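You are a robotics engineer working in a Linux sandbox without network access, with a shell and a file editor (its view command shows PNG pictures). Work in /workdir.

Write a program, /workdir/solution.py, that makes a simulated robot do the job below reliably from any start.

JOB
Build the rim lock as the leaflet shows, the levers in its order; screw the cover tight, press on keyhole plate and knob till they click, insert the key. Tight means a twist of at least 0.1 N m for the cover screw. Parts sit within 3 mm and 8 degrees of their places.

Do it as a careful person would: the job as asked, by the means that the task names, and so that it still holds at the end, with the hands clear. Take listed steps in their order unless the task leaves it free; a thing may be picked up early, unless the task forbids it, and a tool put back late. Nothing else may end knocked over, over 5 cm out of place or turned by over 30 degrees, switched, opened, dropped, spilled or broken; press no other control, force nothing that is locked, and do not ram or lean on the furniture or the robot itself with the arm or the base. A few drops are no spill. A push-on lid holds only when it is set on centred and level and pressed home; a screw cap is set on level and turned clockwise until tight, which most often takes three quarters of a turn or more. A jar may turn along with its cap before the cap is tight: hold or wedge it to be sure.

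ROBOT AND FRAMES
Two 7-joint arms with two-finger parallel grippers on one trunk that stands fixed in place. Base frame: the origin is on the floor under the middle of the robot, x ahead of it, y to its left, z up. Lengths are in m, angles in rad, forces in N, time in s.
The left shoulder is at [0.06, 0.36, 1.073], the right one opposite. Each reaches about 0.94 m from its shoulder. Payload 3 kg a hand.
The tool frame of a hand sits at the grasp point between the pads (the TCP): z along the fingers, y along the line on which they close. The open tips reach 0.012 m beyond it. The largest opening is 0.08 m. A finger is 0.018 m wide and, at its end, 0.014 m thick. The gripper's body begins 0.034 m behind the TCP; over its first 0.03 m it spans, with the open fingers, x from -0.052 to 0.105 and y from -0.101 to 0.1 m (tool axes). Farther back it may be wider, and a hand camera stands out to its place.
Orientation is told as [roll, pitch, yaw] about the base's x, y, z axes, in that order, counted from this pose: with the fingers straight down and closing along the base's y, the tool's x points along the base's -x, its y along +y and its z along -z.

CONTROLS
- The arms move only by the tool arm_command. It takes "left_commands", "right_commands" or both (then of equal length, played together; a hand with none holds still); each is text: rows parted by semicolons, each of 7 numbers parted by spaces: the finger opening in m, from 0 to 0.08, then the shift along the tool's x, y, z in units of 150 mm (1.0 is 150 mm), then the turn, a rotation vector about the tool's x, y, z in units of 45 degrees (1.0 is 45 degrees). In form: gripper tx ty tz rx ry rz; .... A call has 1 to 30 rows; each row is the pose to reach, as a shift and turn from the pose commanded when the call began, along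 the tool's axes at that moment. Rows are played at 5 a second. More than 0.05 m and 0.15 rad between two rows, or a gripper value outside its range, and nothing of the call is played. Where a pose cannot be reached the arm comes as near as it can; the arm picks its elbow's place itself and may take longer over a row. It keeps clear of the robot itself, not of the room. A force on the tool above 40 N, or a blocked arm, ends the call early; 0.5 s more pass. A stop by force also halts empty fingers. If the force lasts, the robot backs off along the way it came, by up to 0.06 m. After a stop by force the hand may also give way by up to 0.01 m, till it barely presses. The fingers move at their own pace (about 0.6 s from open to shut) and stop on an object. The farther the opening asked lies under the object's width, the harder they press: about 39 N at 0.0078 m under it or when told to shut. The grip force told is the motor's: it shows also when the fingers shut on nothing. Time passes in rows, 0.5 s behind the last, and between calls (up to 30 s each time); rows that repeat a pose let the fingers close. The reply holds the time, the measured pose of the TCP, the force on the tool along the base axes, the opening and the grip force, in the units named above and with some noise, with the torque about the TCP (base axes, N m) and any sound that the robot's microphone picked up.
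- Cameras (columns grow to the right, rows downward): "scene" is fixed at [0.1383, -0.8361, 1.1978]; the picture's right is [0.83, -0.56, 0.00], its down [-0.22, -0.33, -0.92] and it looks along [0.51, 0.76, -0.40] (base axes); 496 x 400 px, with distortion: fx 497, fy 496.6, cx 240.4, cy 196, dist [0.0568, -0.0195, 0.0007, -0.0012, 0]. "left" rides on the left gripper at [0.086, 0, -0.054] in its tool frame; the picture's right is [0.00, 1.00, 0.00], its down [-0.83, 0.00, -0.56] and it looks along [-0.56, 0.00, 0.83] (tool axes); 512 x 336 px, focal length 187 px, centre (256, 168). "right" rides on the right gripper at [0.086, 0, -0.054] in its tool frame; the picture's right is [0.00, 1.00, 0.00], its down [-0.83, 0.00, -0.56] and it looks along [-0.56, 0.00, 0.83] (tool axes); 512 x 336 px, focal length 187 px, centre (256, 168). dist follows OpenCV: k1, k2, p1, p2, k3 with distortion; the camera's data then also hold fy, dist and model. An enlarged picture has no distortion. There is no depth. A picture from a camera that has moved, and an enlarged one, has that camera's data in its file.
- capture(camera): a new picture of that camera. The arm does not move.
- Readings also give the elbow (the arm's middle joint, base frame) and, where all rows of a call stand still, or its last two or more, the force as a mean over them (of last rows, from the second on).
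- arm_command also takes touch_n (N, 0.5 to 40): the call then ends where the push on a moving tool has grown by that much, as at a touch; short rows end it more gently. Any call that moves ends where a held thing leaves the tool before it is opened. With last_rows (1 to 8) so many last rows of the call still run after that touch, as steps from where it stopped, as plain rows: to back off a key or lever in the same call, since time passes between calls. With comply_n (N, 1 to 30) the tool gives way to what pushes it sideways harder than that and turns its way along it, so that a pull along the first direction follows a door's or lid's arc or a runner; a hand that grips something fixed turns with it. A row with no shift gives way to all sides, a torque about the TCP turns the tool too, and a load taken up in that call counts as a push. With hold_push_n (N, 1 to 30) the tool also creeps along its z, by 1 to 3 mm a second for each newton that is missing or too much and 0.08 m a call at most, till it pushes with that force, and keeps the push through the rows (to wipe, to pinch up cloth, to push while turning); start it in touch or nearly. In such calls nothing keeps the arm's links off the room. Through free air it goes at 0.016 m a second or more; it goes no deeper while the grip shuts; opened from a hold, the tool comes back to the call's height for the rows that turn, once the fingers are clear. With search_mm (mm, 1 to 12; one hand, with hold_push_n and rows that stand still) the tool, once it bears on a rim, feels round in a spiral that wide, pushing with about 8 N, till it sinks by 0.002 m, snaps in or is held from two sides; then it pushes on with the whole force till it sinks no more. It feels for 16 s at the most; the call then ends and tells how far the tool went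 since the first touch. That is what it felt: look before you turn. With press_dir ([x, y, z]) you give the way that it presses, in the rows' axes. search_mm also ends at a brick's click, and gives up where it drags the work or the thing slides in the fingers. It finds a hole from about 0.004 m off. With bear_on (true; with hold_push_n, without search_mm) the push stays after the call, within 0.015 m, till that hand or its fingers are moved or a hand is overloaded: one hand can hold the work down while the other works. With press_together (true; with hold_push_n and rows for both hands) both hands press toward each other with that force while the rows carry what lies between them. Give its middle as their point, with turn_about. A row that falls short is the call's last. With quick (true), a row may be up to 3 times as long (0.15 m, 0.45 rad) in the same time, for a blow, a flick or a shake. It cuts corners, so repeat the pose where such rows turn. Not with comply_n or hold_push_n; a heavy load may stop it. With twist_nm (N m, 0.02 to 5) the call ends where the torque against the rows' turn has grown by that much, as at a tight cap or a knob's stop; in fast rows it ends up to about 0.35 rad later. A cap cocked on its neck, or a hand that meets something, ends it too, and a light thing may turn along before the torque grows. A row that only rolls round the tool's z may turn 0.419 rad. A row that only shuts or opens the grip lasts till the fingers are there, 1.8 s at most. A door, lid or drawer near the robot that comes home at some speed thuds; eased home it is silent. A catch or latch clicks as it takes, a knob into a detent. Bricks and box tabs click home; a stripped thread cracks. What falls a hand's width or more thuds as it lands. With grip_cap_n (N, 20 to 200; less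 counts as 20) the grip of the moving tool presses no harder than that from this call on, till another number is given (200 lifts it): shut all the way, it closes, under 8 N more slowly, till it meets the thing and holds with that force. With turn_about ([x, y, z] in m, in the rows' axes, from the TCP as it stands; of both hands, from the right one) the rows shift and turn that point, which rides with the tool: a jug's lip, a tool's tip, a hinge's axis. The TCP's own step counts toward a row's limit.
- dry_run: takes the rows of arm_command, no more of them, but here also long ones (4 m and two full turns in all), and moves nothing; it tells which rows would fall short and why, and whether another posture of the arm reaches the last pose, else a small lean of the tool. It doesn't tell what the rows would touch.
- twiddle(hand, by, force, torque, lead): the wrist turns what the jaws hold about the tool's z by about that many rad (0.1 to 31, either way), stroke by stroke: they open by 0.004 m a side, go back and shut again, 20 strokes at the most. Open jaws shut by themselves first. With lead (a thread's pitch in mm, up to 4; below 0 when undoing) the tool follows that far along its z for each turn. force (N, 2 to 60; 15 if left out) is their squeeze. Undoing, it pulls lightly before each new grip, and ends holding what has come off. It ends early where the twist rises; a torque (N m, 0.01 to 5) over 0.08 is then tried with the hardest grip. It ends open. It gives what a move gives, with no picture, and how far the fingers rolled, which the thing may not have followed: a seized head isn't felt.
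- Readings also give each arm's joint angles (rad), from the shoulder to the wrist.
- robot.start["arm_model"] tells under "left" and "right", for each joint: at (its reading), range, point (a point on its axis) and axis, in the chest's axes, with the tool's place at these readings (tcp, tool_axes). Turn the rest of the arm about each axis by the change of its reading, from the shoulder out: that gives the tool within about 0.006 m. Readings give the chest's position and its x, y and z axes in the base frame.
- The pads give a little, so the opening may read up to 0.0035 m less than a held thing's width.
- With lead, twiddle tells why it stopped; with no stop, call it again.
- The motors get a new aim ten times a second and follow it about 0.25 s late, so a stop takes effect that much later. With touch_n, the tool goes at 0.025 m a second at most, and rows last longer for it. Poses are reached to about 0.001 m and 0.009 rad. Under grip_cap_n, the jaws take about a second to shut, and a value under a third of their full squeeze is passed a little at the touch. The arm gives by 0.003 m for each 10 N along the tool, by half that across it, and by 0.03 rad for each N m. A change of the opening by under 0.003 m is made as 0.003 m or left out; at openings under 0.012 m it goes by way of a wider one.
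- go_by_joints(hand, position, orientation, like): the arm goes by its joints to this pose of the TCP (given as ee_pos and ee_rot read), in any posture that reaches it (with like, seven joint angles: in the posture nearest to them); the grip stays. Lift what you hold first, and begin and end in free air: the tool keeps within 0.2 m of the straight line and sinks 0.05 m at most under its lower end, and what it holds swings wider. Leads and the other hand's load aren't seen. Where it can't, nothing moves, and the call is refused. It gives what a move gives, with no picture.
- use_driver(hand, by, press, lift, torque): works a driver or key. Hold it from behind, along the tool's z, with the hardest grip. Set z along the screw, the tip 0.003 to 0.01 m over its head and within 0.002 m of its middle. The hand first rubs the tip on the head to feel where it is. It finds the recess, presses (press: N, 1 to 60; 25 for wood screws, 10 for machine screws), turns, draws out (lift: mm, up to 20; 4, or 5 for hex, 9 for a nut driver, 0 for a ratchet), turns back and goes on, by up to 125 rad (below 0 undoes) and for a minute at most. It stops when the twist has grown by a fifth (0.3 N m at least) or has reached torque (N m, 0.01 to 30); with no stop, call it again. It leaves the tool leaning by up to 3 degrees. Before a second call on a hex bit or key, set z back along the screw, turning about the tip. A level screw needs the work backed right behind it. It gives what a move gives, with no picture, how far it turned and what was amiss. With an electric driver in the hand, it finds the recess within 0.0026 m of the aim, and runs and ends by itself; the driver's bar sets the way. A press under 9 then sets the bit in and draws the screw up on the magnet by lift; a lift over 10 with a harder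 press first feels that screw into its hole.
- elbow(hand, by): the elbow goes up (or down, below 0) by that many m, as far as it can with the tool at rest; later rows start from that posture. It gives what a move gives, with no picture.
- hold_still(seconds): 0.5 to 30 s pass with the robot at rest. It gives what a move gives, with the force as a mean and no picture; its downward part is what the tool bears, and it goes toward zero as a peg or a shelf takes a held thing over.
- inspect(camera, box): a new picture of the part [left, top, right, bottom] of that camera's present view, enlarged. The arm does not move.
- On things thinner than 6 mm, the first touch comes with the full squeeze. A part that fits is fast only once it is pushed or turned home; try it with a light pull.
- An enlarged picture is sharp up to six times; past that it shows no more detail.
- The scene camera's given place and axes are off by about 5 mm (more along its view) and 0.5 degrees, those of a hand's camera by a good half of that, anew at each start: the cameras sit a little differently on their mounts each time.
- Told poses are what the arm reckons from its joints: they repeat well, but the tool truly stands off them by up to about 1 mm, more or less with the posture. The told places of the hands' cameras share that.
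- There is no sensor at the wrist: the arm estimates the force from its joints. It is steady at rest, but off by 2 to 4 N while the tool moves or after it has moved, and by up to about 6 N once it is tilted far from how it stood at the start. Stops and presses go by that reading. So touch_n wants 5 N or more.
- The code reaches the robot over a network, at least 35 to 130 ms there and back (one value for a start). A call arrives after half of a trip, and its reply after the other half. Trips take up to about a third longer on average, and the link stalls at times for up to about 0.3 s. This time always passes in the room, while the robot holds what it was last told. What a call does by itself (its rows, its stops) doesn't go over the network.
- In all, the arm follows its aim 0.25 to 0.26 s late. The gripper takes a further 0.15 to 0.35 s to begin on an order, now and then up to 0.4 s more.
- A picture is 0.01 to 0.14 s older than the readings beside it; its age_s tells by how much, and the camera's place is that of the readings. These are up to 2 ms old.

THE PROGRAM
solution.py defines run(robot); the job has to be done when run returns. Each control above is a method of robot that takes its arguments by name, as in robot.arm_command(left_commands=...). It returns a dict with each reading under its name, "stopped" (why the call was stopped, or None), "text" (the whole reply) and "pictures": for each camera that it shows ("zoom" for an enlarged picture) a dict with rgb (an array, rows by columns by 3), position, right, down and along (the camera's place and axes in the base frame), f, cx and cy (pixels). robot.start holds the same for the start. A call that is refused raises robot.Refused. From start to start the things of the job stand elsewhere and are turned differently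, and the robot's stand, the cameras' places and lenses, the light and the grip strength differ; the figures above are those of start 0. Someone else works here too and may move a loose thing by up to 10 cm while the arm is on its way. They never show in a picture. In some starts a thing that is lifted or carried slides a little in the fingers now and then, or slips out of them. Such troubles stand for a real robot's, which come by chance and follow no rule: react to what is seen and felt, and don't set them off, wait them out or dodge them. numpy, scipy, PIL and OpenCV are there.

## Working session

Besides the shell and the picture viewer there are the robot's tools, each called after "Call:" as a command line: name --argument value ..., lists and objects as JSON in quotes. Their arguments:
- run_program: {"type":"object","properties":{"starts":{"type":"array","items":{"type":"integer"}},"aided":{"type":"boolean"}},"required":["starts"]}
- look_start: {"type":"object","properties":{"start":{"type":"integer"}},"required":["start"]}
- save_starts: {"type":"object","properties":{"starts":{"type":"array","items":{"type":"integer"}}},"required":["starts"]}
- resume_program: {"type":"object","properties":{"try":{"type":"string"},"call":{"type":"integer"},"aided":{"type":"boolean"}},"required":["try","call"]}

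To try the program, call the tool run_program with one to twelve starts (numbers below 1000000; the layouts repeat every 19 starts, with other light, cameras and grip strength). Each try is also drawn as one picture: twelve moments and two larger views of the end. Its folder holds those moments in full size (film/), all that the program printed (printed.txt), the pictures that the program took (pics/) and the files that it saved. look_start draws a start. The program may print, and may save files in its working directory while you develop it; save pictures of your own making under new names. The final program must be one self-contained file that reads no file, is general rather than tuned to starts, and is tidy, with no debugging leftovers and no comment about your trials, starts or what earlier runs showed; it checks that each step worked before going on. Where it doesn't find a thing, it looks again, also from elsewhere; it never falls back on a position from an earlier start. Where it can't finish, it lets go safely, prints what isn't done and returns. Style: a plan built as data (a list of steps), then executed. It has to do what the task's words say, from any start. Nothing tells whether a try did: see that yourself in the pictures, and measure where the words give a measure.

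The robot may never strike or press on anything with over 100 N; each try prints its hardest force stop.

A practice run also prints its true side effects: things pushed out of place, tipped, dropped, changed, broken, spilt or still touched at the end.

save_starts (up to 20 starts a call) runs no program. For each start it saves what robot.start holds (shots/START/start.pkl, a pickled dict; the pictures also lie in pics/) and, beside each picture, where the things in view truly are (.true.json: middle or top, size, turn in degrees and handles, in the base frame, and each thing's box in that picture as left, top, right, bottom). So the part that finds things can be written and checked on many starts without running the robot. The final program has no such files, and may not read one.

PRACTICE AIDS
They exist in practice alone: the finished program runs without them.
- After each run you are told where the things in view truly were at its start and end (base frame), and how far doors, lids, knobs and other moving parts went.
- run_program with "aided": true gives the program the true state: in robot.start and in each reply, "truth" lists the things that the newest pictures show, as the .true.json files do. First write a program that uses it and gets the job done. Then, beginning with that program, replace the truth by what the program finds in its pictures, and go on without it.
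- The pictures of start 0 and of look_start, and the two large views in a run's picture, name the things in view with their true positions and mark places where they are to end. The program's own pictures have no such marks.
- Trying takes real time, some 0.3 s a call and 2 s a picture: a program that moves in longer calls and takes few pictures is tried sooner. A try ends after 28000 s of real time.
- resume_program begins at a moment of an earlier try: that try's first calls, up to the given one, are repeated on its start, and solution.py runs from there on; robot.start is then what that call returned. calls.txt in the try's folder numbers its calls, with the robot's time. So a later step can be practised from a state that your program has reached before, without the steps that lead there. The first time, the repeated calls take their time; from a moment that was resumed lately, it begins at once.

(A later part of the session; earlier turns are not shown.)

```bash
cd /workdir; cat src/c_vision.py src/d_arm.py
```

```text
from a_geometry import *

# ----------------------------------------------------------------------------
# Finding a shape's pose from the edges in pictures
# ----------------------------------------------------------------------------


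class Picture:
    """One picture with its camera's pose; `blockers` lists the (shape, pose) pairs in the way."""

    DIRECTIONS = 12
    FAINT = 0.04

    def __init__(self, data, correction=np.eye(4)):
        self.rgb, self.focal = data["rgb"], float(data["f"])
        self.centre = np.array([data["cx"], data["cy"]], np.float32) - 0.5
        axes = Rotation.from_matrix(np.c_[data["right"], data["down"], data["along"]])
        self.told = pose(1000 * np.asarray(data["position"]), axes.as_matrix())
        self.camera = self.told @ correction
        self.blockers = []
        image = cv2.GaussianBlur(np.sqrt(self.rgb.astype(np.float32) + 6), (0, 0), 0.9)
        self.gx = cv2.Sobel(image, cv2.CV_32F, 1, 0, scale=1 / 8)
        self.gy = cv2.Sobel(image, cv2.CV_32F, 0, 1, scale=1 / 8)
        self._distances = None

    def pixels(self, local):
        return self.centre + local[..., :2] * (self.focal / np.maximum(local[..., 2:], 1))

    def project(self, points):
        return self.pixels(apply(inverse(self.camera), points))

    def inside(self, pixels, border=2):
        size = np.array(self.rgb.shape[1::-1])
        return ((pixels >= border) & (pixels <= size - 1 - border)).all(-1)

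    def on_plane(self, pixels, z):
        """Where the rays through these pixels meet the level plane at height z."""
        rays = np.c_[(np.atleast_2d(pixels) - self.centre) / self.focal,
                     np.ones(len(np.atleast_2d(pixels)))] @ self.camera[:3, :3].T
        return self.camera[:3, 3] + rays * ((z - self.camera[2, 3]) / rays[:, 2:])

    def unblocked(self, points, margin=0.5):
        free = self.inside(self.project(points))
        for shape, place in self.blockers:
            back = inverse(place)
            free[free] = ~shape.hides(apply(back, points[free]),
                                      apply(back, self.camera[:3, 3]), margin)
        return free

    def edges_of(self, shape, place):
        """The shape's edge points that show here, and their normals in the picture."""
        shown = shape.seen_from(apply(inverse(place), self.camera[:3, 3]))
        shown = shown[self.unblocked(apply(place, shape.points[shown]))]
        points = shape.points[shown]
        along = (self.project(apply(place, points + 0.05 * shape.tangents[shown]))
                 - self.project(apply(place, points)))
        length = np.linalg.norm(along, axis=1)
        keep = length > 0.3 * np.max(length, initial=0)
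        return points[keep], unit(along[keep]) @ np.array([[0.0, 1.0], [-1.0, 0.0]])

    def nearest_edges(self, pixels, normals, reach):
        """Offset along each normal to the best edge within reach (px), and its strength."""
        steps = np.arange(-int(reach) - 2, int(reach) + 3)
        where = (pixels[:, None] + steps[None, :, None] * normals[:, None]).astype(np.float32)
        gx, gy = (cv2.remap(g, where[..., 0], where[..., 1], cv2.INTER_LINEAR)
                  for g in (self.gx, self.gy))
        nx, ny = normals[:, 0, None, None], normals[:, 1, None, None]
        across = np.linalg.norm(gx * nx + gy * ny, axis=2)
        along = np.linalg.norm(gx * ny - gy * nx, axis=2)[:, 1:-1]
        before, here, after = across[:, :-2], across[:, 1:-1], across[:, 2:]
        peak = (here > before) & (here >= after) & (here > self.FAINT) & (along < 0.6 * here)
        offset = steps[1:-1] + 0.5 * (before - after) / np.minimum(before - 2 * here + after, -1e-6)
        strength = np.where(peak, here / (here + 0.15), 0)
        best = (strength * np.exp(-2 * (offset / (reach + 1)) ** 2)).argmax(1)
        rows = np.arange(len(pixels))
        return offset[rows, best], strength[rows, best]

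    def edge_distances(self):
        """For each direction, a map of the distance (px) to the nearest edge of that direction."""
        if self._distances is None:
            xx, yy, xy = ((a * b).sum(2) for a, b in
                          ((self.gx, self.gx), (self.gy, self.gy), (self.gx, self.gy)))
            angle = 0.5 * np.arctan2(2 * xy, xx - yy)
            size = np.sqrt(0.5 * (xx + yy + np.hypot(xx - yy, 2 * xy)))
            floor = max(0.09, 3.5 * float(np.median(size)))
            dx, dy = ((400 * size * f(angle)).astype(np.int16) for f in (np.cos, np.sin))
            edges = cv2.Canny(dx, dy, 400 * floor, 640 * floor, L2gradient=True) > 0
            maps = []
            for k in range(self.DIRECTIONS):
                fits = edges & (np.abs(wrap(np.degrees(angle) - 180 * k / self.DIRECTIONS, 180)) < 16)
                maps.append(cv2.distanceTransform((~fits).astype(np.uint8), cv2.DIST_L2, 3))
            self._distances = np.minimum(maps, 1000)
        return self._distances


def resampled(source, target, size):
    """A picture as another lens at the same place would show it, and which pixels it covers."""
    scale = target["f"] / source["f"]
    offset = [target[key] - scale * source[key] + (scale - 1) / 2 for key in ("cx", "cy")]
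    mapping = np.c_[scale * np.eye(2), offset]
    rgb = source["rgb"].astype(np.float32)
    covered = cv2.warpAffine(np.ones(rgb.shape[:2], np.uint8), mapping, size, flags=cv2.INTER_NEAREST)
    return cv2.warpAffine(rgb, mapping, size, borderMode=cv2.BORDER_REPLICATE), covered > 0


def grid(*spans):
    """All shifts on a grid; each span is (reach, step) for one axis."""
    axes = [np.arange(-(reach // step), reach // step + 1) * step for reach, step in spans]
    shifts = np.stack(np.meshgrid(*axes, indexing="ij"), -1).reshape(-1, len(spans))
    return np.pad(shifts, ((0, 0), (0, 3 - len(spans))))


def edge_support(picture, shape, place, shifts, slack):
    """For each shift of the place: how many of the shape's edge points meet an edge, and of how many."""
    points, normals = picture.edges_of(shape, place)
    total = len(points)
    if not total:
        return np.zeros(len(shifts)), 0
    maps = picture.edge_distances()
    local = apply(inverse(picture.camera) @ place, points).astype(np.float32)
    moves = (shifts @ picture.camera[:3, :3]).astype(np.float32)
    which = np.round(np.arctan2(normals[:, 1], normals[:, 0]) / np.pi * len(maps)).astype(int) % len(maps)
    spread = max(1.0, slack * picture.focal / np.median(local[:, 2]))
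    support, kept = np.zeros(len(shifts)), np.arange(len(shifts))
    for count in (24, 160):
        some = np.unique(np.linspace(0, total - 1, count).astype(int))
        pixels = np.rint(picture.pixels(local[some] + moves[kept, None])).astype(np.int32)
        u = np.clip(pixels[..., 0], 0, maps.shape[2] - 1)
        v = np.clip(pixels[..., 1], 0, maps.shape[1] - 1)
        near = 1 / (1 + (maps[which[some], v, u] / spread) ** 2) ** 2
        mean = np.where((u == pixels[..., 0]) & (v == pixels[..., 1]), near, 0.15).mean(1)
        support[kept] = mean * (0.8 if count == 24 else 1)
        kept = kept[np.argsort(-mean)[:150 + len(shifts) // 30]]
    return support * total, total


def best_guesses(pictures, shape, places, shifts, slack, count=4):
    """Tries every shift (base axes) of every place; gives the best poses that differ."""
    scores = np.zeros((len(places), len(shifts)), np.float32)
    for row, place in enumerate(places):
        support, totals = zip(*(edge_support(picture, shape, place, shifts, slack) for picture in pictures))
        scores[row] = sum(support) / (sum(totals) + 10)
    guesses = []
    probe = shape.corners[:: 1 + len(shape.corners) // 20]
    for index in np.argsort(-scores, axis=None)[:100 * count]:
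        row, column = np.unravel_index(index, scores.shape)
        guess = pose(shifts[column]) @ places[row]
        if all(np.abs(apply(guess, probe) - apply(other, probe)).max() > 2.5 * slack
               for other in guesses):
            guesses.append(guess)
        if len(guesses) == count:
            break
    return guesses


class Fit:
    """A fitted pose; `share` is the part of the expected edges that was found."""

    def __init__(self, place, share, count):
        self.pose, self.share, self.count = place, share, count
        self.score = share * count / (count + 20)


def refine(pictures, shape, guess, doubt, reaches=(2.0, 1.2, 0.8, 0.5, 0.35, 0.3),
           prior=None, frame=np.eye(4)):
    """Pulls the shape onto the edges.

    `doubt` gives the spread (mm, degrees) round the prior pose, along and about the axes of
    `frame`, which is given in the shape's frame.
    """
    anchor = (guess if prior is None else prior) @ frame
    stiffness = 1 / np.r_[doubt[:3], np.radians(doubt[3:])] ** 2
    place, back = guess @ frame, inverse(frame)
    share, count = 0.0, 0
    for reach in reaches:
        slopes, misses, weights, limits = [], [], [], []
        for picture in pictures:
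            points, normals = picture.edges_of(shape, place @ back)
            if not len(points):
                continue
            points = apply(back, points)
            view = inverse(picture.camera) @ place
            local = apply(view, points)
            scale = picture.focal / local[:, 2]
            offset, strength = picture.nearest_edges(picture.pixels(local), normals,
                                                     max(1.0, reach * np.median(scale)))
            pull = np.c_[normals, -(normals * local[:, :2]).sum(1) / local[:, 2]] @ view[:3, :3]
            slopes.append(np.c_[pull, np.cross(points, pull)])
            misses.append(offset / scale)
            weights.append(strength / (0.2 ** 2 + (1.0 / scale) ** 2))
            limits.append(np.maximum(reach, 1.5 / scale))
        if not slopes:
            return Fit(guess, 0.0, 0)
        slope, miss, weight, limit = map(np.concatenate, (slopes, misses, weights, limits))
        weight *= min(1, 60 / max(np.count_nonzero(weight), 1))
        drift, step = to_vector(inverse(anchor) @ place), np.zeros(6)
        for _ in range(5):
            trust = weight / (1 + ((miss - slope @ step) / (0.4 * limit)) ** 2) ** 2
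            step = np.linalg.solve(slope.T @ (slope * trust[:, None]) + np.diag(stiffness),
                                   slope.T @ (trust * miss) - stiffness * drift)
        place = place @ from_vector(step)
        found = (weight > 0) & (np.abs(miss - slope @ step) < 0.7 * limit)
        share, count = found.mean(), int(found.sum())
    return Fit(place @ back, share, count)


def best_fit(pictures, shape, guesses, doubt, favour=0.0, **options):
    """The best of the fits from these guesses; another has to beat the first one's score by `favour`."""
    fits = [refine(pictures, shape, guess, doubt, **options) for guess in guesses]
    return max(fits, key=lambda fit: fit.score + favour * (fit is fits[0]))


def search(picture, kind, area, heights, rests=(np.eye(4),), count=6):
    """Fits of a kind of thing anywhere in an area (x0, x1, y0, y1), the best first."""
    shape = kind.shape
    slack = float(np.clip(shape.radius / 14, 1.5, 6))
    step = np.degrees(2 * slack / shape.radius)
    cells = np.maximum(np.round(np.diff(area)[::2] / max(170, 2.5 * shape.radius)), 1).astype(int)
    reach = np.diff(area)[::2] / cells / 2
    shifts = grid((reach[0] + slack, 1.5 * slack), (reach[1] + slack, 1.5 * slack))
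    places = []
    for rest in rests:
        period = kind.period if tilt_of(rest) % 180 < 1 else 360
        yaws = np.linspace(0, period, int(period / step) + 1, endpoint=False)
        centred = shift(*-apply(rest, shape.middle)[:2]) @ rest
        places += [flat(area[0] + (2 * i + 1) * reach[0], area[2] + (2 * j + 1) * reach[1], z, yaw) @ centred
                   for i in range(cells[0]) for j in range(cells[1]) for z in heights for yaw in yaws]
    reaches = (2 * slack, 1.5 * slack, slack, 1.2, 0.8, 0.6)
    fits = [refine([picture], shape, guess, [10, 10, 0.5, 0.2, 0.2, 10], reaches, frame=level_frame(guess))
            for guess in best_guesses([picture], shape, places, shifts, slack, count)]
    return sorted(fits, key=lambda fit: -fit.score)


def level_frame(place):
    """The base's axes, told in the frame of a thing at this pose."""
    return pose(rotation=place[:3, :3].T)
from b_models import *
from c_vision import *

# ----------------------------------------------------------------------------
# One arm with its gripper and camera
# ----------------------------------------------------------------------------


class Arm:
    """`aim` is the commanded pose and `pose` the one read back; both are the TCP's."""

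    LONGEST = 714.0
    WRIST = (-105.0, 200.0)
    VIEW = np.array([512, 336])
    FOCAL = 186.7

    def __init__(self, robot, side):
        self.robot, self.side = robot, side
        self.sign = 1 if side == "left" else -1
        self.shoulder = np.array([60.0, 360.0 * self.sign, 1073.0])
        self.correction, self.offset, self.clicks = np.eye(4), np.zeros(3), 0
        self.read(robot.start)
        self.aim, self.opening = self.pose, min(self.width, 80.0)

    def read(self, reply):
        angles = Rotation.from_euler("xyz", reply[f"{self.side}_ee_rot"])
        position = 1000 * np.array(reply[f"{self.side}_ee_pos"]) + self.offset
        self.pose = pose(position, angles.as_matrix()) @ DOWN
        self.width = 1000 * reply[f"{self.side}_gripper_width"]
        self.push = reply[f"{self.side}_wrist_force"][2]
        self.text = reply.get("text", "")
        self.clicks += any(line.startswith("heard") and ("snap" in line or "click" in line)
                           for line in self.text.splitlines())
        return reply

    # -- reach

    def stretch(self, tool):
        """How far the wrist would be from the shoulder."""
        back = self.shoulder - tool[:3, 3]
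        along = -back @ tool[:3, 2]
        return np.hypot(np.sqrt(max(back @ back - along ** 2, 0)) - 88, along - 207)

    def roll(self, tool):
        """The hand's yaw from the arm's direction, counted within the wrist's range."""
        ahead = tool[:3, 3] - self.shoulder
        yaw = yaw_of(upright(tool) @ DOWN) - np.degrees(np.arctan2(ahead[1], ahead[0]))
        middle = np.mean(self.WRIST)
        return wrap(-self.sign * yaw - middle) + middle

    def strain(self, tool):
        """How far the wrist would be turned from its handiest angle."""
        return abs(self.roll(tool) - 30)

    def reaches(self, tool):
        return self.stretch(tool) < self.LONGEST and self.WRIST[0] < self.roll(tool) < self.WRIST[1]

    # -- moving

    def way(self, start, end, step, angle=7.0):
        """Poses along a straight line; the hand turns the way that its wrist allows."""
        swing = wrap(yaw_of(upright(end)) - yaw_of(upright(start)))
        swing += 360 * round((-self.sign * (self.roll(end) - self.roll(start)) - swing) / 360)
        lean = to_vector(inverse(turn("z", swing) @ start) @ end)[3:]
        travel = end[:3, 3] - start[:3, 3]
        turning = abs(swing) + np.degrees(np.linalg.norm(lean))
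        count = int(max(np.linalg.norm(travel) / step, turning / angle)) + 1
        poses = [pose(start[:3, 3] + share * travel,
                      (turn("z", share * swing) @ start @ from_vector(np.r_[0, 0, 0, share * lean]))[:3, :3])
                 for share in np.arange(1, count + 1) / count]
        return [self.within_reach(between) for between in poses[:-1]] + [end]

    def within_reach(self, tool):
        inward = unit((self.shoulder - tool[:3, 3]) * (1, 1, 0))
        return pose(inward * max(self.stretch(tool) - self.LONGEST - 2, 0)) @ tool

    def play(self, poses, **options):
        """Plays the poses as rows; tells whether all of them were reached."""
        for first in range(0, len(poses), 20):
            batch = poses[first:first + 20]
            rows = (to_vector(inverse(self.aim) @ target) / np.repeat([150, np.pi / 4], 3) for target in batch)
            text = ";".join(" ".join(f"{value:.5f}" for value in (self.opening / 1000, *row)) for row in rows)
            reply = self.read(self.robot.arm_command(**{f"{self.side}_commands": text}, **options))
            self.aim = batch[-1]
            if reply["stopped"] or "out of reach" in self.text:
                self.aim = self.pose
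                return False
        return True

    def move(self, *targets, step=40.0, **options):
        poses, start = [], self.aim
        for target in targets:
            poses += self.way(start, target, step)
            start = target
        return self.play(poses + [start], **options)

    def settle(self, target, within, tries=6):
        """Comes to the target from aside till it is met, since the joints ignore very small steps."""
        command = target
        for _ in range(tries):
            self.play([shift(2, 2, 4) @ command @ from_vector(np.r_[0, 0, 0, 0.008, 0.008, 0.015]), command, command])
            miss = (target - self.pose)[:3, 3]
            if np.hypot(*miss[:2]) < within:
                break
            command = pose(0.5 * miss) @ command

    def lower(self, depth, force=7.0):
        """Goes straight down by this depth, or till the push has grown by the force."""
        depths = np.linspace(0, depth, int(depth / 1.8) + 2)[1:]
        self.play([lifted(self.aim, -down) for down in (*depths, depth)], touch_n=force)

    def press(self, over, force):
        """Pushes down till a click or this force, then lets up; keeps the TCP over the given pose."""
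        start, clicks, idle = self.aim, self.clicks, self.push
        for _ in range(16):
            command = shift(*(over - self.pose)[:2, 3], -1.3) @ self.aim
            if not self.play([command, command]) or self.clicks > clicks or self.push - idle > force:
                break
        eased = pose((*over[:2, 3], self.pose[2, 3]), start[:3, :3])
        self.play([eased, eased])

    def twiddle(self, turns, torque):
        """Turns what stands between the fingers clockwise; tells the twist (N m) that stopped them, or 0."""
        reply = self.read(self.robot.twiddle(hand=self.side, by=2 * np.pi * turns, force=15, torque=torque, lead=0.05))
        self.aim, self.opening = self.pose, self.width
        stop = reply["stopped"] or ""
        reached = re.search(r"about ([\d.]+) N m", stop)
        return float(reached[1]) if reached else torque * ("torque asked for" in stop)

    def set_opening(self, width):
        width = float(np.clip(width, 0, 80))
        if width != self.opening:
            self.opening = width
            self.play([self.aim])

    # -- looking

    def camera(self):
        return self.pose @ MOUNT @ self.correction

    def window(self, points):
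        """The part of the camera's view (left, top, right, bottom) that holds these points."""
        local = apply(inverse(self.camera()), points)
        pixels = self.VIEW / 2 + self.FOCAL * local[:, :2] / np.maximum(local[:, 2:], 10)
        return np.r_[np.clip(pixels.min(0), 0, self.VIEW), np.clip(pixels.max(0), 0, self.VIEW)]

    def enlarged(self, window):
        share = np.clip(((window[2:] - window[:2]) / self.VIEW).max(), 1 / 6, 1)
        size = np.ceil(share * self.VIEW)
        corner = np.clip(np.round((window[:2] + window[2:] - size) / 2), 0, self.VIEW - size)
        reply = self.robot.inspect(camera=self.side, box=[int(v) for v in (*corner, *(corner + size))])
        return reply["pictures"]["zoom"]

    def picture(self, data):
        """The picture; the arm's poses are shifted to agree with its camera's told place."""
        picture = Picture(data, self.correction)
        picture.tool = picture.told @ inverse(MOUNT)
        change = picture.tool[:3, 3] - self.pose[:3, 3]
        self.offset, self.aim, self.pose = self.offset + change, pose(change) @ self.aim, picture.tool
        picture.blockers = fingers_at(picture.tool, self.width)
        return picture

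    def look(self, points, margin=4.0):
        """One enlarged picture that holds these points."""
        around = np.vstack([points + margin * np.array(way) for way in np.vstack([np.eye(3), -np.eye(3)])])
        return self.picture(self.enlarged(self.window(around)))

    def panorama(self, points, zoom):
        """One picture of these points, put together from enlarged ones."""
        window = self.window(points)
        corner, size = np.floor(window[:2]), np.ceil(window[2:] - window[:2])
        data = self.robot.capture(camera=self.side)["pictures"][self.side]
        whole = dict(data, f=zoom * data["f"], cx=zoom * (data["cx"] - corner[0]),
                     cy=zoom * (data["cy"] - corner[1]))
        extent = tuple(int(v) for v in zoom * size)
        blurred = resampled(data, whole, extent)[0]
        rgb, tile = blurred.copy(), self.VIEW / zoom
        counts = np.ceil((size - 4) / (tile - 4)).astype(int)
        for x in np.linspace(0, max(size[0] - tile[0], 0), counts[0]):
            for y in np.linspace(0, max(size[1] - tile[1], 0), counts[1]):
                start = corner + (x, y)
                piece, covered = resampled(self.enlarged(np.r_[start, start + tile]), whole, extent)
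                gain = np.median((blurred[covered] + 1) / (piece[covered] + 1), axis=0)
                rgb[covered] = gain * piece[covered]
        return self.picture(dict(whole, rgb=np.clip(rgb, 0, 255).astype(np.uint8)))

    def calibrate(self):
        """Finds how the camera sits on its mount from its view of the open fingers."""
        self.correction, pictures = np.eye(4), []
        for _, place in fingers_at(self.pose, self.width):
            picture = self.look(apply(place, FINGER.corners[FINGER.corners[:, 2] > -10]), margin=7)
            finger = inverse(self.pose) @ place
            picture.camera, picture.blockers = MOUNT, []
            pictures.append((picture, finger))
        pair = Shape.joined([(FINGER, finger) for _, finger in pictures])
        pictures = [picture for picture, _ in pictures]
        guesses = best_guesses(pictures, pair, [np.eye(4)], grid((9, 1), (9, 1), (9, 1)), 0.7)
        fit = best_fit(pictures, pair, guesses, [5, 5, 5, 0.4, 0.4, 0.4])
        self.correction = inverse(MOUNT) @ inverse(fit.pose) @ MOUNT
        return fit.share > 0.7
```

```bash
cd /workdir; cat src/e_bench.py
```

```text
from d_arm import *

# ----------------------------------------------------------------------------
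# What is known of the things on the bench, and which grasps that leaves
# ----------------------------------------------------------------------------


class Setback(Exception):
    """Something did not go as planned; the step starts again, after a search for what is `missing`."""

    def __init__(self, reason, missing=None):
        super().__init__(reason)
        self.missing = missing


class Relief:
    """A height map of the table and the bodies on it, each widened by the margin."""

    CORNER, EXTENT, STEP = np.array([450.0, -750.0]), np.array([750.0, 1500.0]), 0.05

    def __init__(self, bodies, margin):
        self.cell = max(0.2, margin / 4)
        self.heights = np.zeros((self.EXTENT / self.cell).astype(int), np.uint16)
        solids = [apply(place, solid) for shape, place in bodies for solid in shape.volumes]
        for solid in sorted(solids, key=lambda corners: corners[:, 2].max()):
            outline = cv2.convexHull(np.ascontiguousarray(self.cells(solid)[:, ::-1]))
            top = int(max(solid[:, 2].max() - TABLE, 0) / self.STEP)
            cv2.fillConvexPoly(self.heights, outline, top)
            cv2.polylines(self.heights, [outline], True, top, 1 + int(2 * margin / self.cell))

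    def cells(self, points):
        return np.rint((points[..., :2] - self.CORNER) / self.cell).astype(np.int32)

    def clearance(self, points):
        """How far the points could sink before one of them touches."""
        cells = np.clip(self.cells(points), 0, np.array(self.heights.shape) - 1)
        return (points[..., 2] - TABLE - self.STEP * self.heights[cells[..., 0], cells[..., 1]]).min(-1)


@dataclass
class Grasp:
    """`tool` is the tool's pose in the part's frame; the part goes from `source` to `target`."""
    grip: Grip
    tool: np.ndarray
    source: np.ndarray
    target: np.ndarray
    opening: float

    def lean(self):
        return tilt_of(self.tool @ DOWN)


class Bench:
    """`loose` holds poses in the base frame, `built` the poses of fitted parts in the case."""

    def __init__(self):
        self.loose, self.built = {}, {}

    def pose(self, name):
        return self.loose["case"] @ self.built[name] if name in self.built else self.loose[name]

    def kind(self, name):
        return CLOSED_CASE if name == "case" and "cover" in self.built else KINDS[name]

    def carrier_of(self, name):
        """The rack, the tray or the case, if this thing rests on one of them."""
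        if name in self.built:
            return "case"
        middle = apply(self.loose[name], KINDS[name].shape.middle)
        for carrier in ("rack", "tray"):
            if carrier in self.loose and 5 < self.loose[name][2, 3] - TABLE < 18:
                below = apply(inverse(self.loose[carrier]), [middle]) * (1, 1, 0) + (0, 0, 1)
                if KINDS[carrier].shape.contains(below)[0]:
                    return carrier
        return None

    def load_of(self, name):
        """The things that ride on this one."""
        return [part for part in (*self.loose, *self.built) if self.carrier_of(part) == name]

    def put(self, name, place):
        """Notes a thing's new pose; what rides on it goes along."""
        for part in set(self.load_of(name)) & set(self.loose):
            self.loose[part] = place @ inverse(self.loose[name]) @ self.loose[part]
        self.loose[name] = place

    def bodies(self, *without):
        return [(KINDS[name].shape, self.pose(name))
                for name in (*self.loose, *self.built) if name not in without]


class Planner:
    """Finds grasps of one part that the arms reach and the other things leave room for."""

    FRONT = 575.0
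    RELEASE = 2.4
    ROOMY, TIGHT = 1.5, 0.0
    LEAST = {ROOMY: 0.2, TIGHT: -0.6}

    def __init__(self, bench, name):
        self.bench, self.name = bench, name
        self.kind, others = KINDS[name], bench.bodies(name)
        self.reliefs = {margin: Relief(others, margin) for margin in (self.ROOMY, self.TIGHT, 3.0)}

    def has_room(self, arm, tool, openings, margin):
        """Whether the hand can come straight down to this pose."""
        return (arm.reaches(tool) and arm.reaches(lifted(tool, 60))
                and all(self.reliefs[margin].clearance(apply(tool, finger_points(opening))) > self.LEAST[margin]
                        for opening in openings)
                and self.reliefs[3.0].clearance(apply(tool, PALM_SKIN)) > 2.5)

    def easiest(self, arm, place, tool, openings, margin):
        """Among the part's alike poses, the handiest that leaves the hand room."""
        places = sorted(self.kind.alike(place), key=lambda alike: arm.strain(alike @ tool))
        return next((alike for alike in places if self.has_room(arm, alike @ tool, openings, margin)), None)

    def holds(self, arm, place, grips):
        """The ways to hold the part as (grip, tool pose, margin), the plainest first."""
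        ranked = []
        for rank, grip in enumerate(grips):
            for flip, lean in product((0, 180), grip.leans()):
                tool = grip.tool(flip, lean)
                strain = min(arm.strain(alike @ tool) for alike in self.kind.alike(place)[::3])
                cost = 8 * rank / max(len(grips) - 1, 1) + max(lean, -2.5 * lean) + strain / 15
                ranked += [(cost, grip, tool, self.ROOMY), (cost + 10, grip, tool, self.TIGHT)]
        return [row[1:] for row in sorted(ranked, key=lambda row: row[0])]

    def grasps(self, arm, source, target, grips=None):
        """The grasps with which this arm can take the part from source to target; None is anywhere."""
        for grip, tool, margin in self.holds(arm, source if target is None else target, grips or self.kind.grips):
            end = None
            if target is not None:
                end = self.easiest(arm, target, tool, [grip.width, grip.width + self.RELEASE], margin)
                if end is None:
                    continue
            if source is None:
                yield Grasp(grip, tool, None, end, grip.width + 12)
                continue
            for gap in (12, 7, 4) if margin else (7, 4, self.RELEASE):
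                start = self.easiest(arm, source, tool, [grip.width, grip.width + gap], margin)
                if start is not None:
                    yield Grasp(grip, tool, start, end, grip.width + gap)
                    break

    def free_places(self):
        """Poses on the bare table between the arms, those with most room round them first."""
        relief, shape = self.reliefs[3.0], self.kind.shape
        room = relief.cell * cv2.distanceTransform((relief.heights == 0).astype(np.uint8), cv2.DIST_L2, 3)
        outline, shifts = shape.points[::1 + len(shape.points) // 80], grid((90, 10), (120, 10))
        ranked = []
        for yaw in range(-180, 180, 15) if self.kind.period else [0]:
            place = flat(680, 20, TABLE, yaw) @ shift(*-shape.middle[:2])
            points = apply(place, outline) + shifts[:, None]
            cells = relief.cells(points)
            gaps = np.minimum(room[cells[..., 0], cells[..., 1]], points[..., 0] - self.FRONT).min(1)
            ranked += [(min(gap, 30) - 0.03 * np.linalg.norm(move) - 0.03 * abs(wrap(yaw + 90)), move, place)
                       for gap, move in zip(gaps, shifts) if gap > 3]
        return (pose(move) @ place for _, move, place in sorted(ranked, key=lambda row: -row[0]))

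    def hand_over(self, giver, taker, source, target):
        """A grasp with which one arm lays the part where the other can take it to the target."""
        taking = list(islice(self.grasps(taker, None, target), 2))
        for grasp in islice(self.grasps(giver, source, None), 6):
            for place in islice(self.free_places(), 1500):
                grasp.target = self.easiest(giver, place, grasp.tool, [grasp.grip.width + 12], self.ROOMY)
                if grasp.target is not None and any(
                        self.easiest(taker, place, other.tool, [other.opening], self.ROOMY) is not None
                        for other in taking):
                    return grasp
        return None

    def slide(self, arm, distance):
        """A grasp that slides the thing toward the arm, by as much of the distance as there is room for."""
        source = self.bench.pose(self.name)
        relief = Relief(self.bench.bodies(self.name, *self.bench.load_of(self.name)), 4.0)
        toward = pose(unit((arm.shoulder - apply(source, self.kind.shape.middle)) * (1, 1, 0)))
        moves = sorted(product(np.arange(distance, 0, -4.0), (0, 12, -12, 25, -25, 45, -45)),
                       key=lambda move: -move[0] * np.cos(np.radians(move[1])))
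        grasps = list(islice(self.grasps(arm, source, None, self.kind.handles), 12))
        for (length, angle), grasp in product(moves, grasps):
            points = apply(source, np.vstack([self.kind.shape.points + (0, 0, 1.5),
                                              apply(grasp.tool, finger_points(grasp.opening)[::4])]))
            move = length * (turn("z", angle) @ toward)[:3, 3]
            if all(relief.clearance(points + share * move) > 0 for share in (1, 0.75, 0.5, 0.25)):
                grasp.target = pose(move) @ source
                return grasp
        return None
```

```bash
cd /workdir; cat src/f_lookout.py
```

```text
from e_bench import *

# ----------------------------------------------------------------------------
# Looking for things and measuring them
# ----------------------------------------------------------------------------

PAINTS = {"red": (1.0, 0.0, 0.0), "yellow": (1.0, 0.85, 0.0), "green": (0.0, 1.0, 0.2), "blue": (0.0, 0.25, 1.0)}
LEVERS = [f"{colour} lever" for colour in LEVER_COLOURS]
PAINTED = grid((6, 1), (7, 1)) + (16, 0, 3)


def colour_at(picture, points):
    pixels = picture.project(points)
    pixels = np.rint(pixels[picture.inside(pixels)]).astype(int)
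    return np.median(picture.rgb[pixels[:, 1], pixels[:, 0]], axis=0) if len(pixels) else np.zeros(3)


def tint_of(colour):
    return (colour + 1) / (colour + 1).sum()


def name_paints(samples):
    """Which lever each of five colour samples shows, and whether that is clear."""
    samples = np.asarray(samples, float) + 1
    best = None
    for order in permutations(LEVER_COLOURS):
        tints = np.log(samples / samples[order.index("white")])
        tints -= tints.mean(1, keepdims=True)
        matches = [unit(tint) @ unit(PAINTS[colour] - np.mean(PAINTS[colour]))
                   for tint, colour in zip(tints, order) if colour != "white"]
        if best is None or sum(matches) > sum(best[0]):
            best = matches, order
    return [f"{colour} lever" for colour in best[1]], min(best[0]) > 0.7


class Lookout:
    """Keeps the bench's poses true to what the hands' cameras see."""

    SIDES = {
        "left": ((570, 970, 0, 470), {"tray": 0, "bolt": 0, "latch": 0, "follower": 0, "rose": 8}),
        "right": ((570, 970, -580, 30), {"case": 3, "mat": 0, "rack": 0, "cover": 0, "screwdriver": 0}),
    }
    FOUND, SEEN, SPOTTED, CLEAR, SURE = 0.42, 0.4, 0.5, 0.6, 0.75

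    def __init__(self, bench, arms):
        self.bench, self.arms, self.tints = bench, arms, {}

    def screen(self, pictures, arm, *without):
        """Tells the pictures what stands in their way."""
        hands = [body for other in self.arms for body in fingers_at(other.pose, other.width)]
        hands += [(PALM, other.pose) for other in self.arms if other is not arm]
        for picture in pictures:
            picture.blockers = hands + self.bench.bodies("mat", "leaflet", *without)
        return pictures

    def overview(self, arm, area, zoom=3):
        region = at_height(rectangle(area[0] - 20, area[1] + 20, area[2] - 30, area[3] + 30), TABLE)
        return arm.panorama(region, zoom)

    def survey(self, arm):
        """Notes what is still unknown on this arm's side; tells whether nothing is missing now."""
        area, heights = self.SIDES[arm.side]
        picture = self.overview(arm, area)
        for name, height in heights.items():
            if name not in self.bench.loose:
                fit = search(picture, KINDS[name], area, [TABLE + height])[0]
                if fit.score > self.FOUND:
                    self.bench.loose[name] = fit.pose
        wanted = list(heights)
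        if "rack" in heights and "rack" in self.bench.loose:
            for name, place in RACK_PLACES.items():
                self.bench.loose.setdefault(name, self.bench.pose("rack") @ place)
        if "tray" in heights:
            wanted += LEVERS
            if LEVERS[0] not in self.bench.loose:
                self.find_levers(picture, area)
        return all(name in self.bench.loose for name in wanted)

    def find_levers(self, picture, area):
        places = []
        for fit in search(picture, LEVER, area, [TABLE + 16], count=14):
            middle = apply(fit.pose, LEVER.shape.middle)
            if fit.score > self.FOUND and all(
                    np.linalg.norm(middle - apply(other, LEVER.shape.middle)) > 25 for other in places):
                places.append(fit.pose)
        if len(places) >= len(LEVERS):
            samples = [colour_at(picture, apply(place, PAINTED)) for place in places[:len(LEVERS)]]
            names, clear = name_paints(samples)
            if clear:
                self.bench.loose.update(zip(names, places))
                self.tints.update(zip(names, map(tint_of, samples)))

    def read_leaflet(self, arm):
        """The levers in the leaflet's order, from the icons of its five lever panels; None if unclear."""
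        shape, sheet = KINDS["leaflet"].shape, flat(945, -80, TABLE + 8.4)
        picture = arm.panorama(apply(sheet, shape.corners * (1, 1.7, 1.1)), 3)
        guesses = best_guesses([picture], shape, [sheet @ turn("z", yaw) for yaw in np.arange(-16, 17, 1.5)],
                               grid((80, 4), (200, 4)), 3, 6)
        fit = best_fit([picture], shape, guesses, [10, 10, 1, 0.3, 0.3, 5], reaches=(6, 4, 3, 2, 1.5, 1.5))
        paints = [apply(fit.pose @ LEANING, grid((1, 0.25), (1, 0.25)) + icon) for icon in LEVER_ICONS]
        if fit.share < 0.7 or not picture.unblocked(np.vstack(paints), 3).all():
            return None
        self.bench.loose["leaflet"] = fit.pose
        names, clear = name_paints([colour_at(picture, paint) for paint in paints])
        return names if clear else None

    def is_itself(self, picture, name, place):
        """Tells a lever from the others by its paint."""
        if name not in LEVERS:
            return True
        paint = apply(place, PAINTED)
        paint = paint[picture.unblocked(paint)]
        tint = tint_of(colour_at(picture, paint))
        return not len(paint) or name == min(LEVERS, key=lambda lever: np.abs(self.tints[lever] - tint).sum())

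    def spot(self, pictures, name, area):
        """Searches two views of an area for a thing, which may lie on others; tells whether it was found."""
        kind, first, fits = self.bench.kind(name), pictures[0], []
        twins = [self.bench.pose(other) for other in (*self.bench.loose, *self.bench.built)
                 if other != name and KINDS[other] is kind]
        heights = {TABLE, round(self.bench.pose(name)[2, 3])}
        for picture in pictures:
            picture.blockers = picture.blockers[:2]
        roughs = search(first, kind, area, heights, count=10)
        for picture in pictures:
            picture.blockers += self.bench.bodies("mat", "leaflet", name, *self.bench.load_of(name))
        for rough in roughs:
            sight = first.camera[:3, 3] - apply(rough.pose, kind.shape.middle)
            shifts = np.outer((TABLE + np.arange(0, 36, 1.5) - rough.pose[2, 3]) / sight[2], sight)
            guesses = best_guesses(pictures, kind.shape, [rough.pose], shifts, 1.5, 1)
            fit = best_fit(pictures, kind.shape, guesses, [5, 5, 5, 4, 4, 5], reaches=(3, 2, 1.5, 1, 0.7, 0.6),
                           frame=pose(kind.shape.middle))
            if (fit.share > self.SPOTTED and self.is_itself(first, name, fit.pose)
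                    and all(apart(fit.pose, twin) > 6 for twin in twins if name not in LEVERS)):
                fits.append(fit)
        if fits:
            self.bench.put(name, max(fits, key=lambda fit: fit.score).pose)
        return bool(fits)

    def follow(self, pictures, kind, guess, doubt, reach, swing, rise=0.0, tilts=0):
        """Fits a thing near its guessed pose.

        It may be off by `reach` mm aside, `rise` mm in height, `swing` degrees of yaw and `tilts` steps of tilt.
        """
        if not kind.shows_yaw and tilt_of(guess) < 30:
            swing, doubt = 0, [*doubt[:5], 0.01]
        slack = float(np.clip(reach / 8, 0.5, 1.5))
        step = np.degrees(2 * slack / kind.shape.radius)
        middle = pose(apply(guess, kind.shape.middle))
        places = [middle @ turn("zxy", angles) @ inverse(middle) @ guess
                  for angles in grid((swing, step), (tilts, 1), (tilts, 1)) * (1, *2 * [min(2 * step, 12)])]
        shifts = grid((reach, slack), (reach, slack), (rise, slack))
        guesses = best_guesses(pictures, kind.shape, places, shifts, slack, 2 + tilts)
        frame = pose(kind.shape.middle) @ level_frame(guess)
        return best_fit(pictures, kind.shape, [guess, *guesses], doubt, favour=0.03, frame=frame)

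    def check(self, arm, name):
        """Measures a loose thing anew from close by."""
        guess, kind = self.bench.pose(name), self.bench.kind(name)
        picture = arm.look(apply(guess, kind.shape.corners), 8)
        pictures = self.screen([picture], arm, name)
        fit = self.follow(pictures, kind, guess, [3, 3, 0.6, 0.4, 0.4, 4], 6, 6)
        if fit.share < self.SURE:
            askew = self.follow(pictures, kind, guess, [3, 3, 3, 6, 6, 4], 12, 12, 9, 2)
            if askew.share > max(fit.share + 0.12, self.SPOTTED):
                fit = askew
        if fit.share < self.SEEN or not self.is_itself(picture, name, fit.pose):
            raise Setback(f"the {name} is not where it was", name)
        if self.bench.carrier_of(name) == "rack" and name in RACK_PLACES:
            rack = self.bench.pose("rack")
            if apart(fit.pose, rack @ RACK_PLACES[name]) < 8:
                self.bench.put("rack", pose((fit.pose - rack @ RACK_PLACES[name])[:3, 3]) @ rack)
        self.bench.put(name, fit.pose)

    def view_lock(self, arms, points):
        """Each arm's picture of these points; the first arm tells where the lock is, the others follow it."""
        kind, views = self.bench.kind("case"), []
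        for arm in arms:
            guess = self.bench.pose("case")
            pair = [arm.look(apply(guess, kind.shape.corners)), arm.look(points, 6)]
            self.screen(pair, arm, "case", *(["cover"] if kind is CLOSED_CASE else []))
            fit = self.follow(pair, kind, guess, [3, 3, 1.5, 0.5, 0.5, 3], 5, 3)
            if fit.share > self.SEEN:
                if not views:
                    self.bench.put("case", fit.pose)
                pair[1].camera = self.bench.pose("case") @ inverse(fit.pose) @ pair[1].camera
                views.append((arm, pair[1]))
            elif not views:
                raise Setback("the lock is not where it was", "case")
        return views

    def screened(self, views, name):
        return [self.screen([picture], arm, name)[0] for arm, picture in views]

    def in_hand(self, views, name, tool, grasp):
        """Fits a held part, which may have slid or swung between the pads, or been gripped askew."""
        kind, pictures, best = KINDS[name], self.screened(views, name), None
        spin = 0.01 if not kind.shows_yaw else 4 if grasp.grip.round else 0.7
        step = np.degrees(1.6 / kind.shape.radius)
        for slide, swing, cock in ((6, 3 * step, 0), (12, 30, 0), (6, 15, 24)):
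            places = [tool @ turn("yxz", angles) @ inverse(grasp.tool) for angles in grid((swing, step), (cock, 8))]
            slides = grid((slide, 0.75), (cock / 8, 1), (slide, 0.75)) @ tool[:3, :3].T
            guesses = [tool @ inverse(grasp.tool), *best_guesses(pictures, kind.shape, places, slides, 0.75, 2)]
            fit = best_fit(pictures, kind.shape, guesses, [1.5, 0.4 + cock / 24, 1.5, 0.5 + cock / 8, 2, spin],
                           favour=0.06, frame=grasp.tool)
            if best is None or fit.share > best.share + 0.1:
                best = fit
            if best.share > self.CLEAR:
                break
        return best

    def in_lock(self, views, name, guess, play, rise=0.0):
        """Fits a part in the lock; it may stand about `play` mm off the guess, and lean a little."""
        doubt = [1.5, 1.5, play, 2 * play, 2 * play, 3 * play]
        return self.follow(self.screened(views, name), KINDS[name], guess, doubt, 2 + play, 3 * play, rise, int(play))
```

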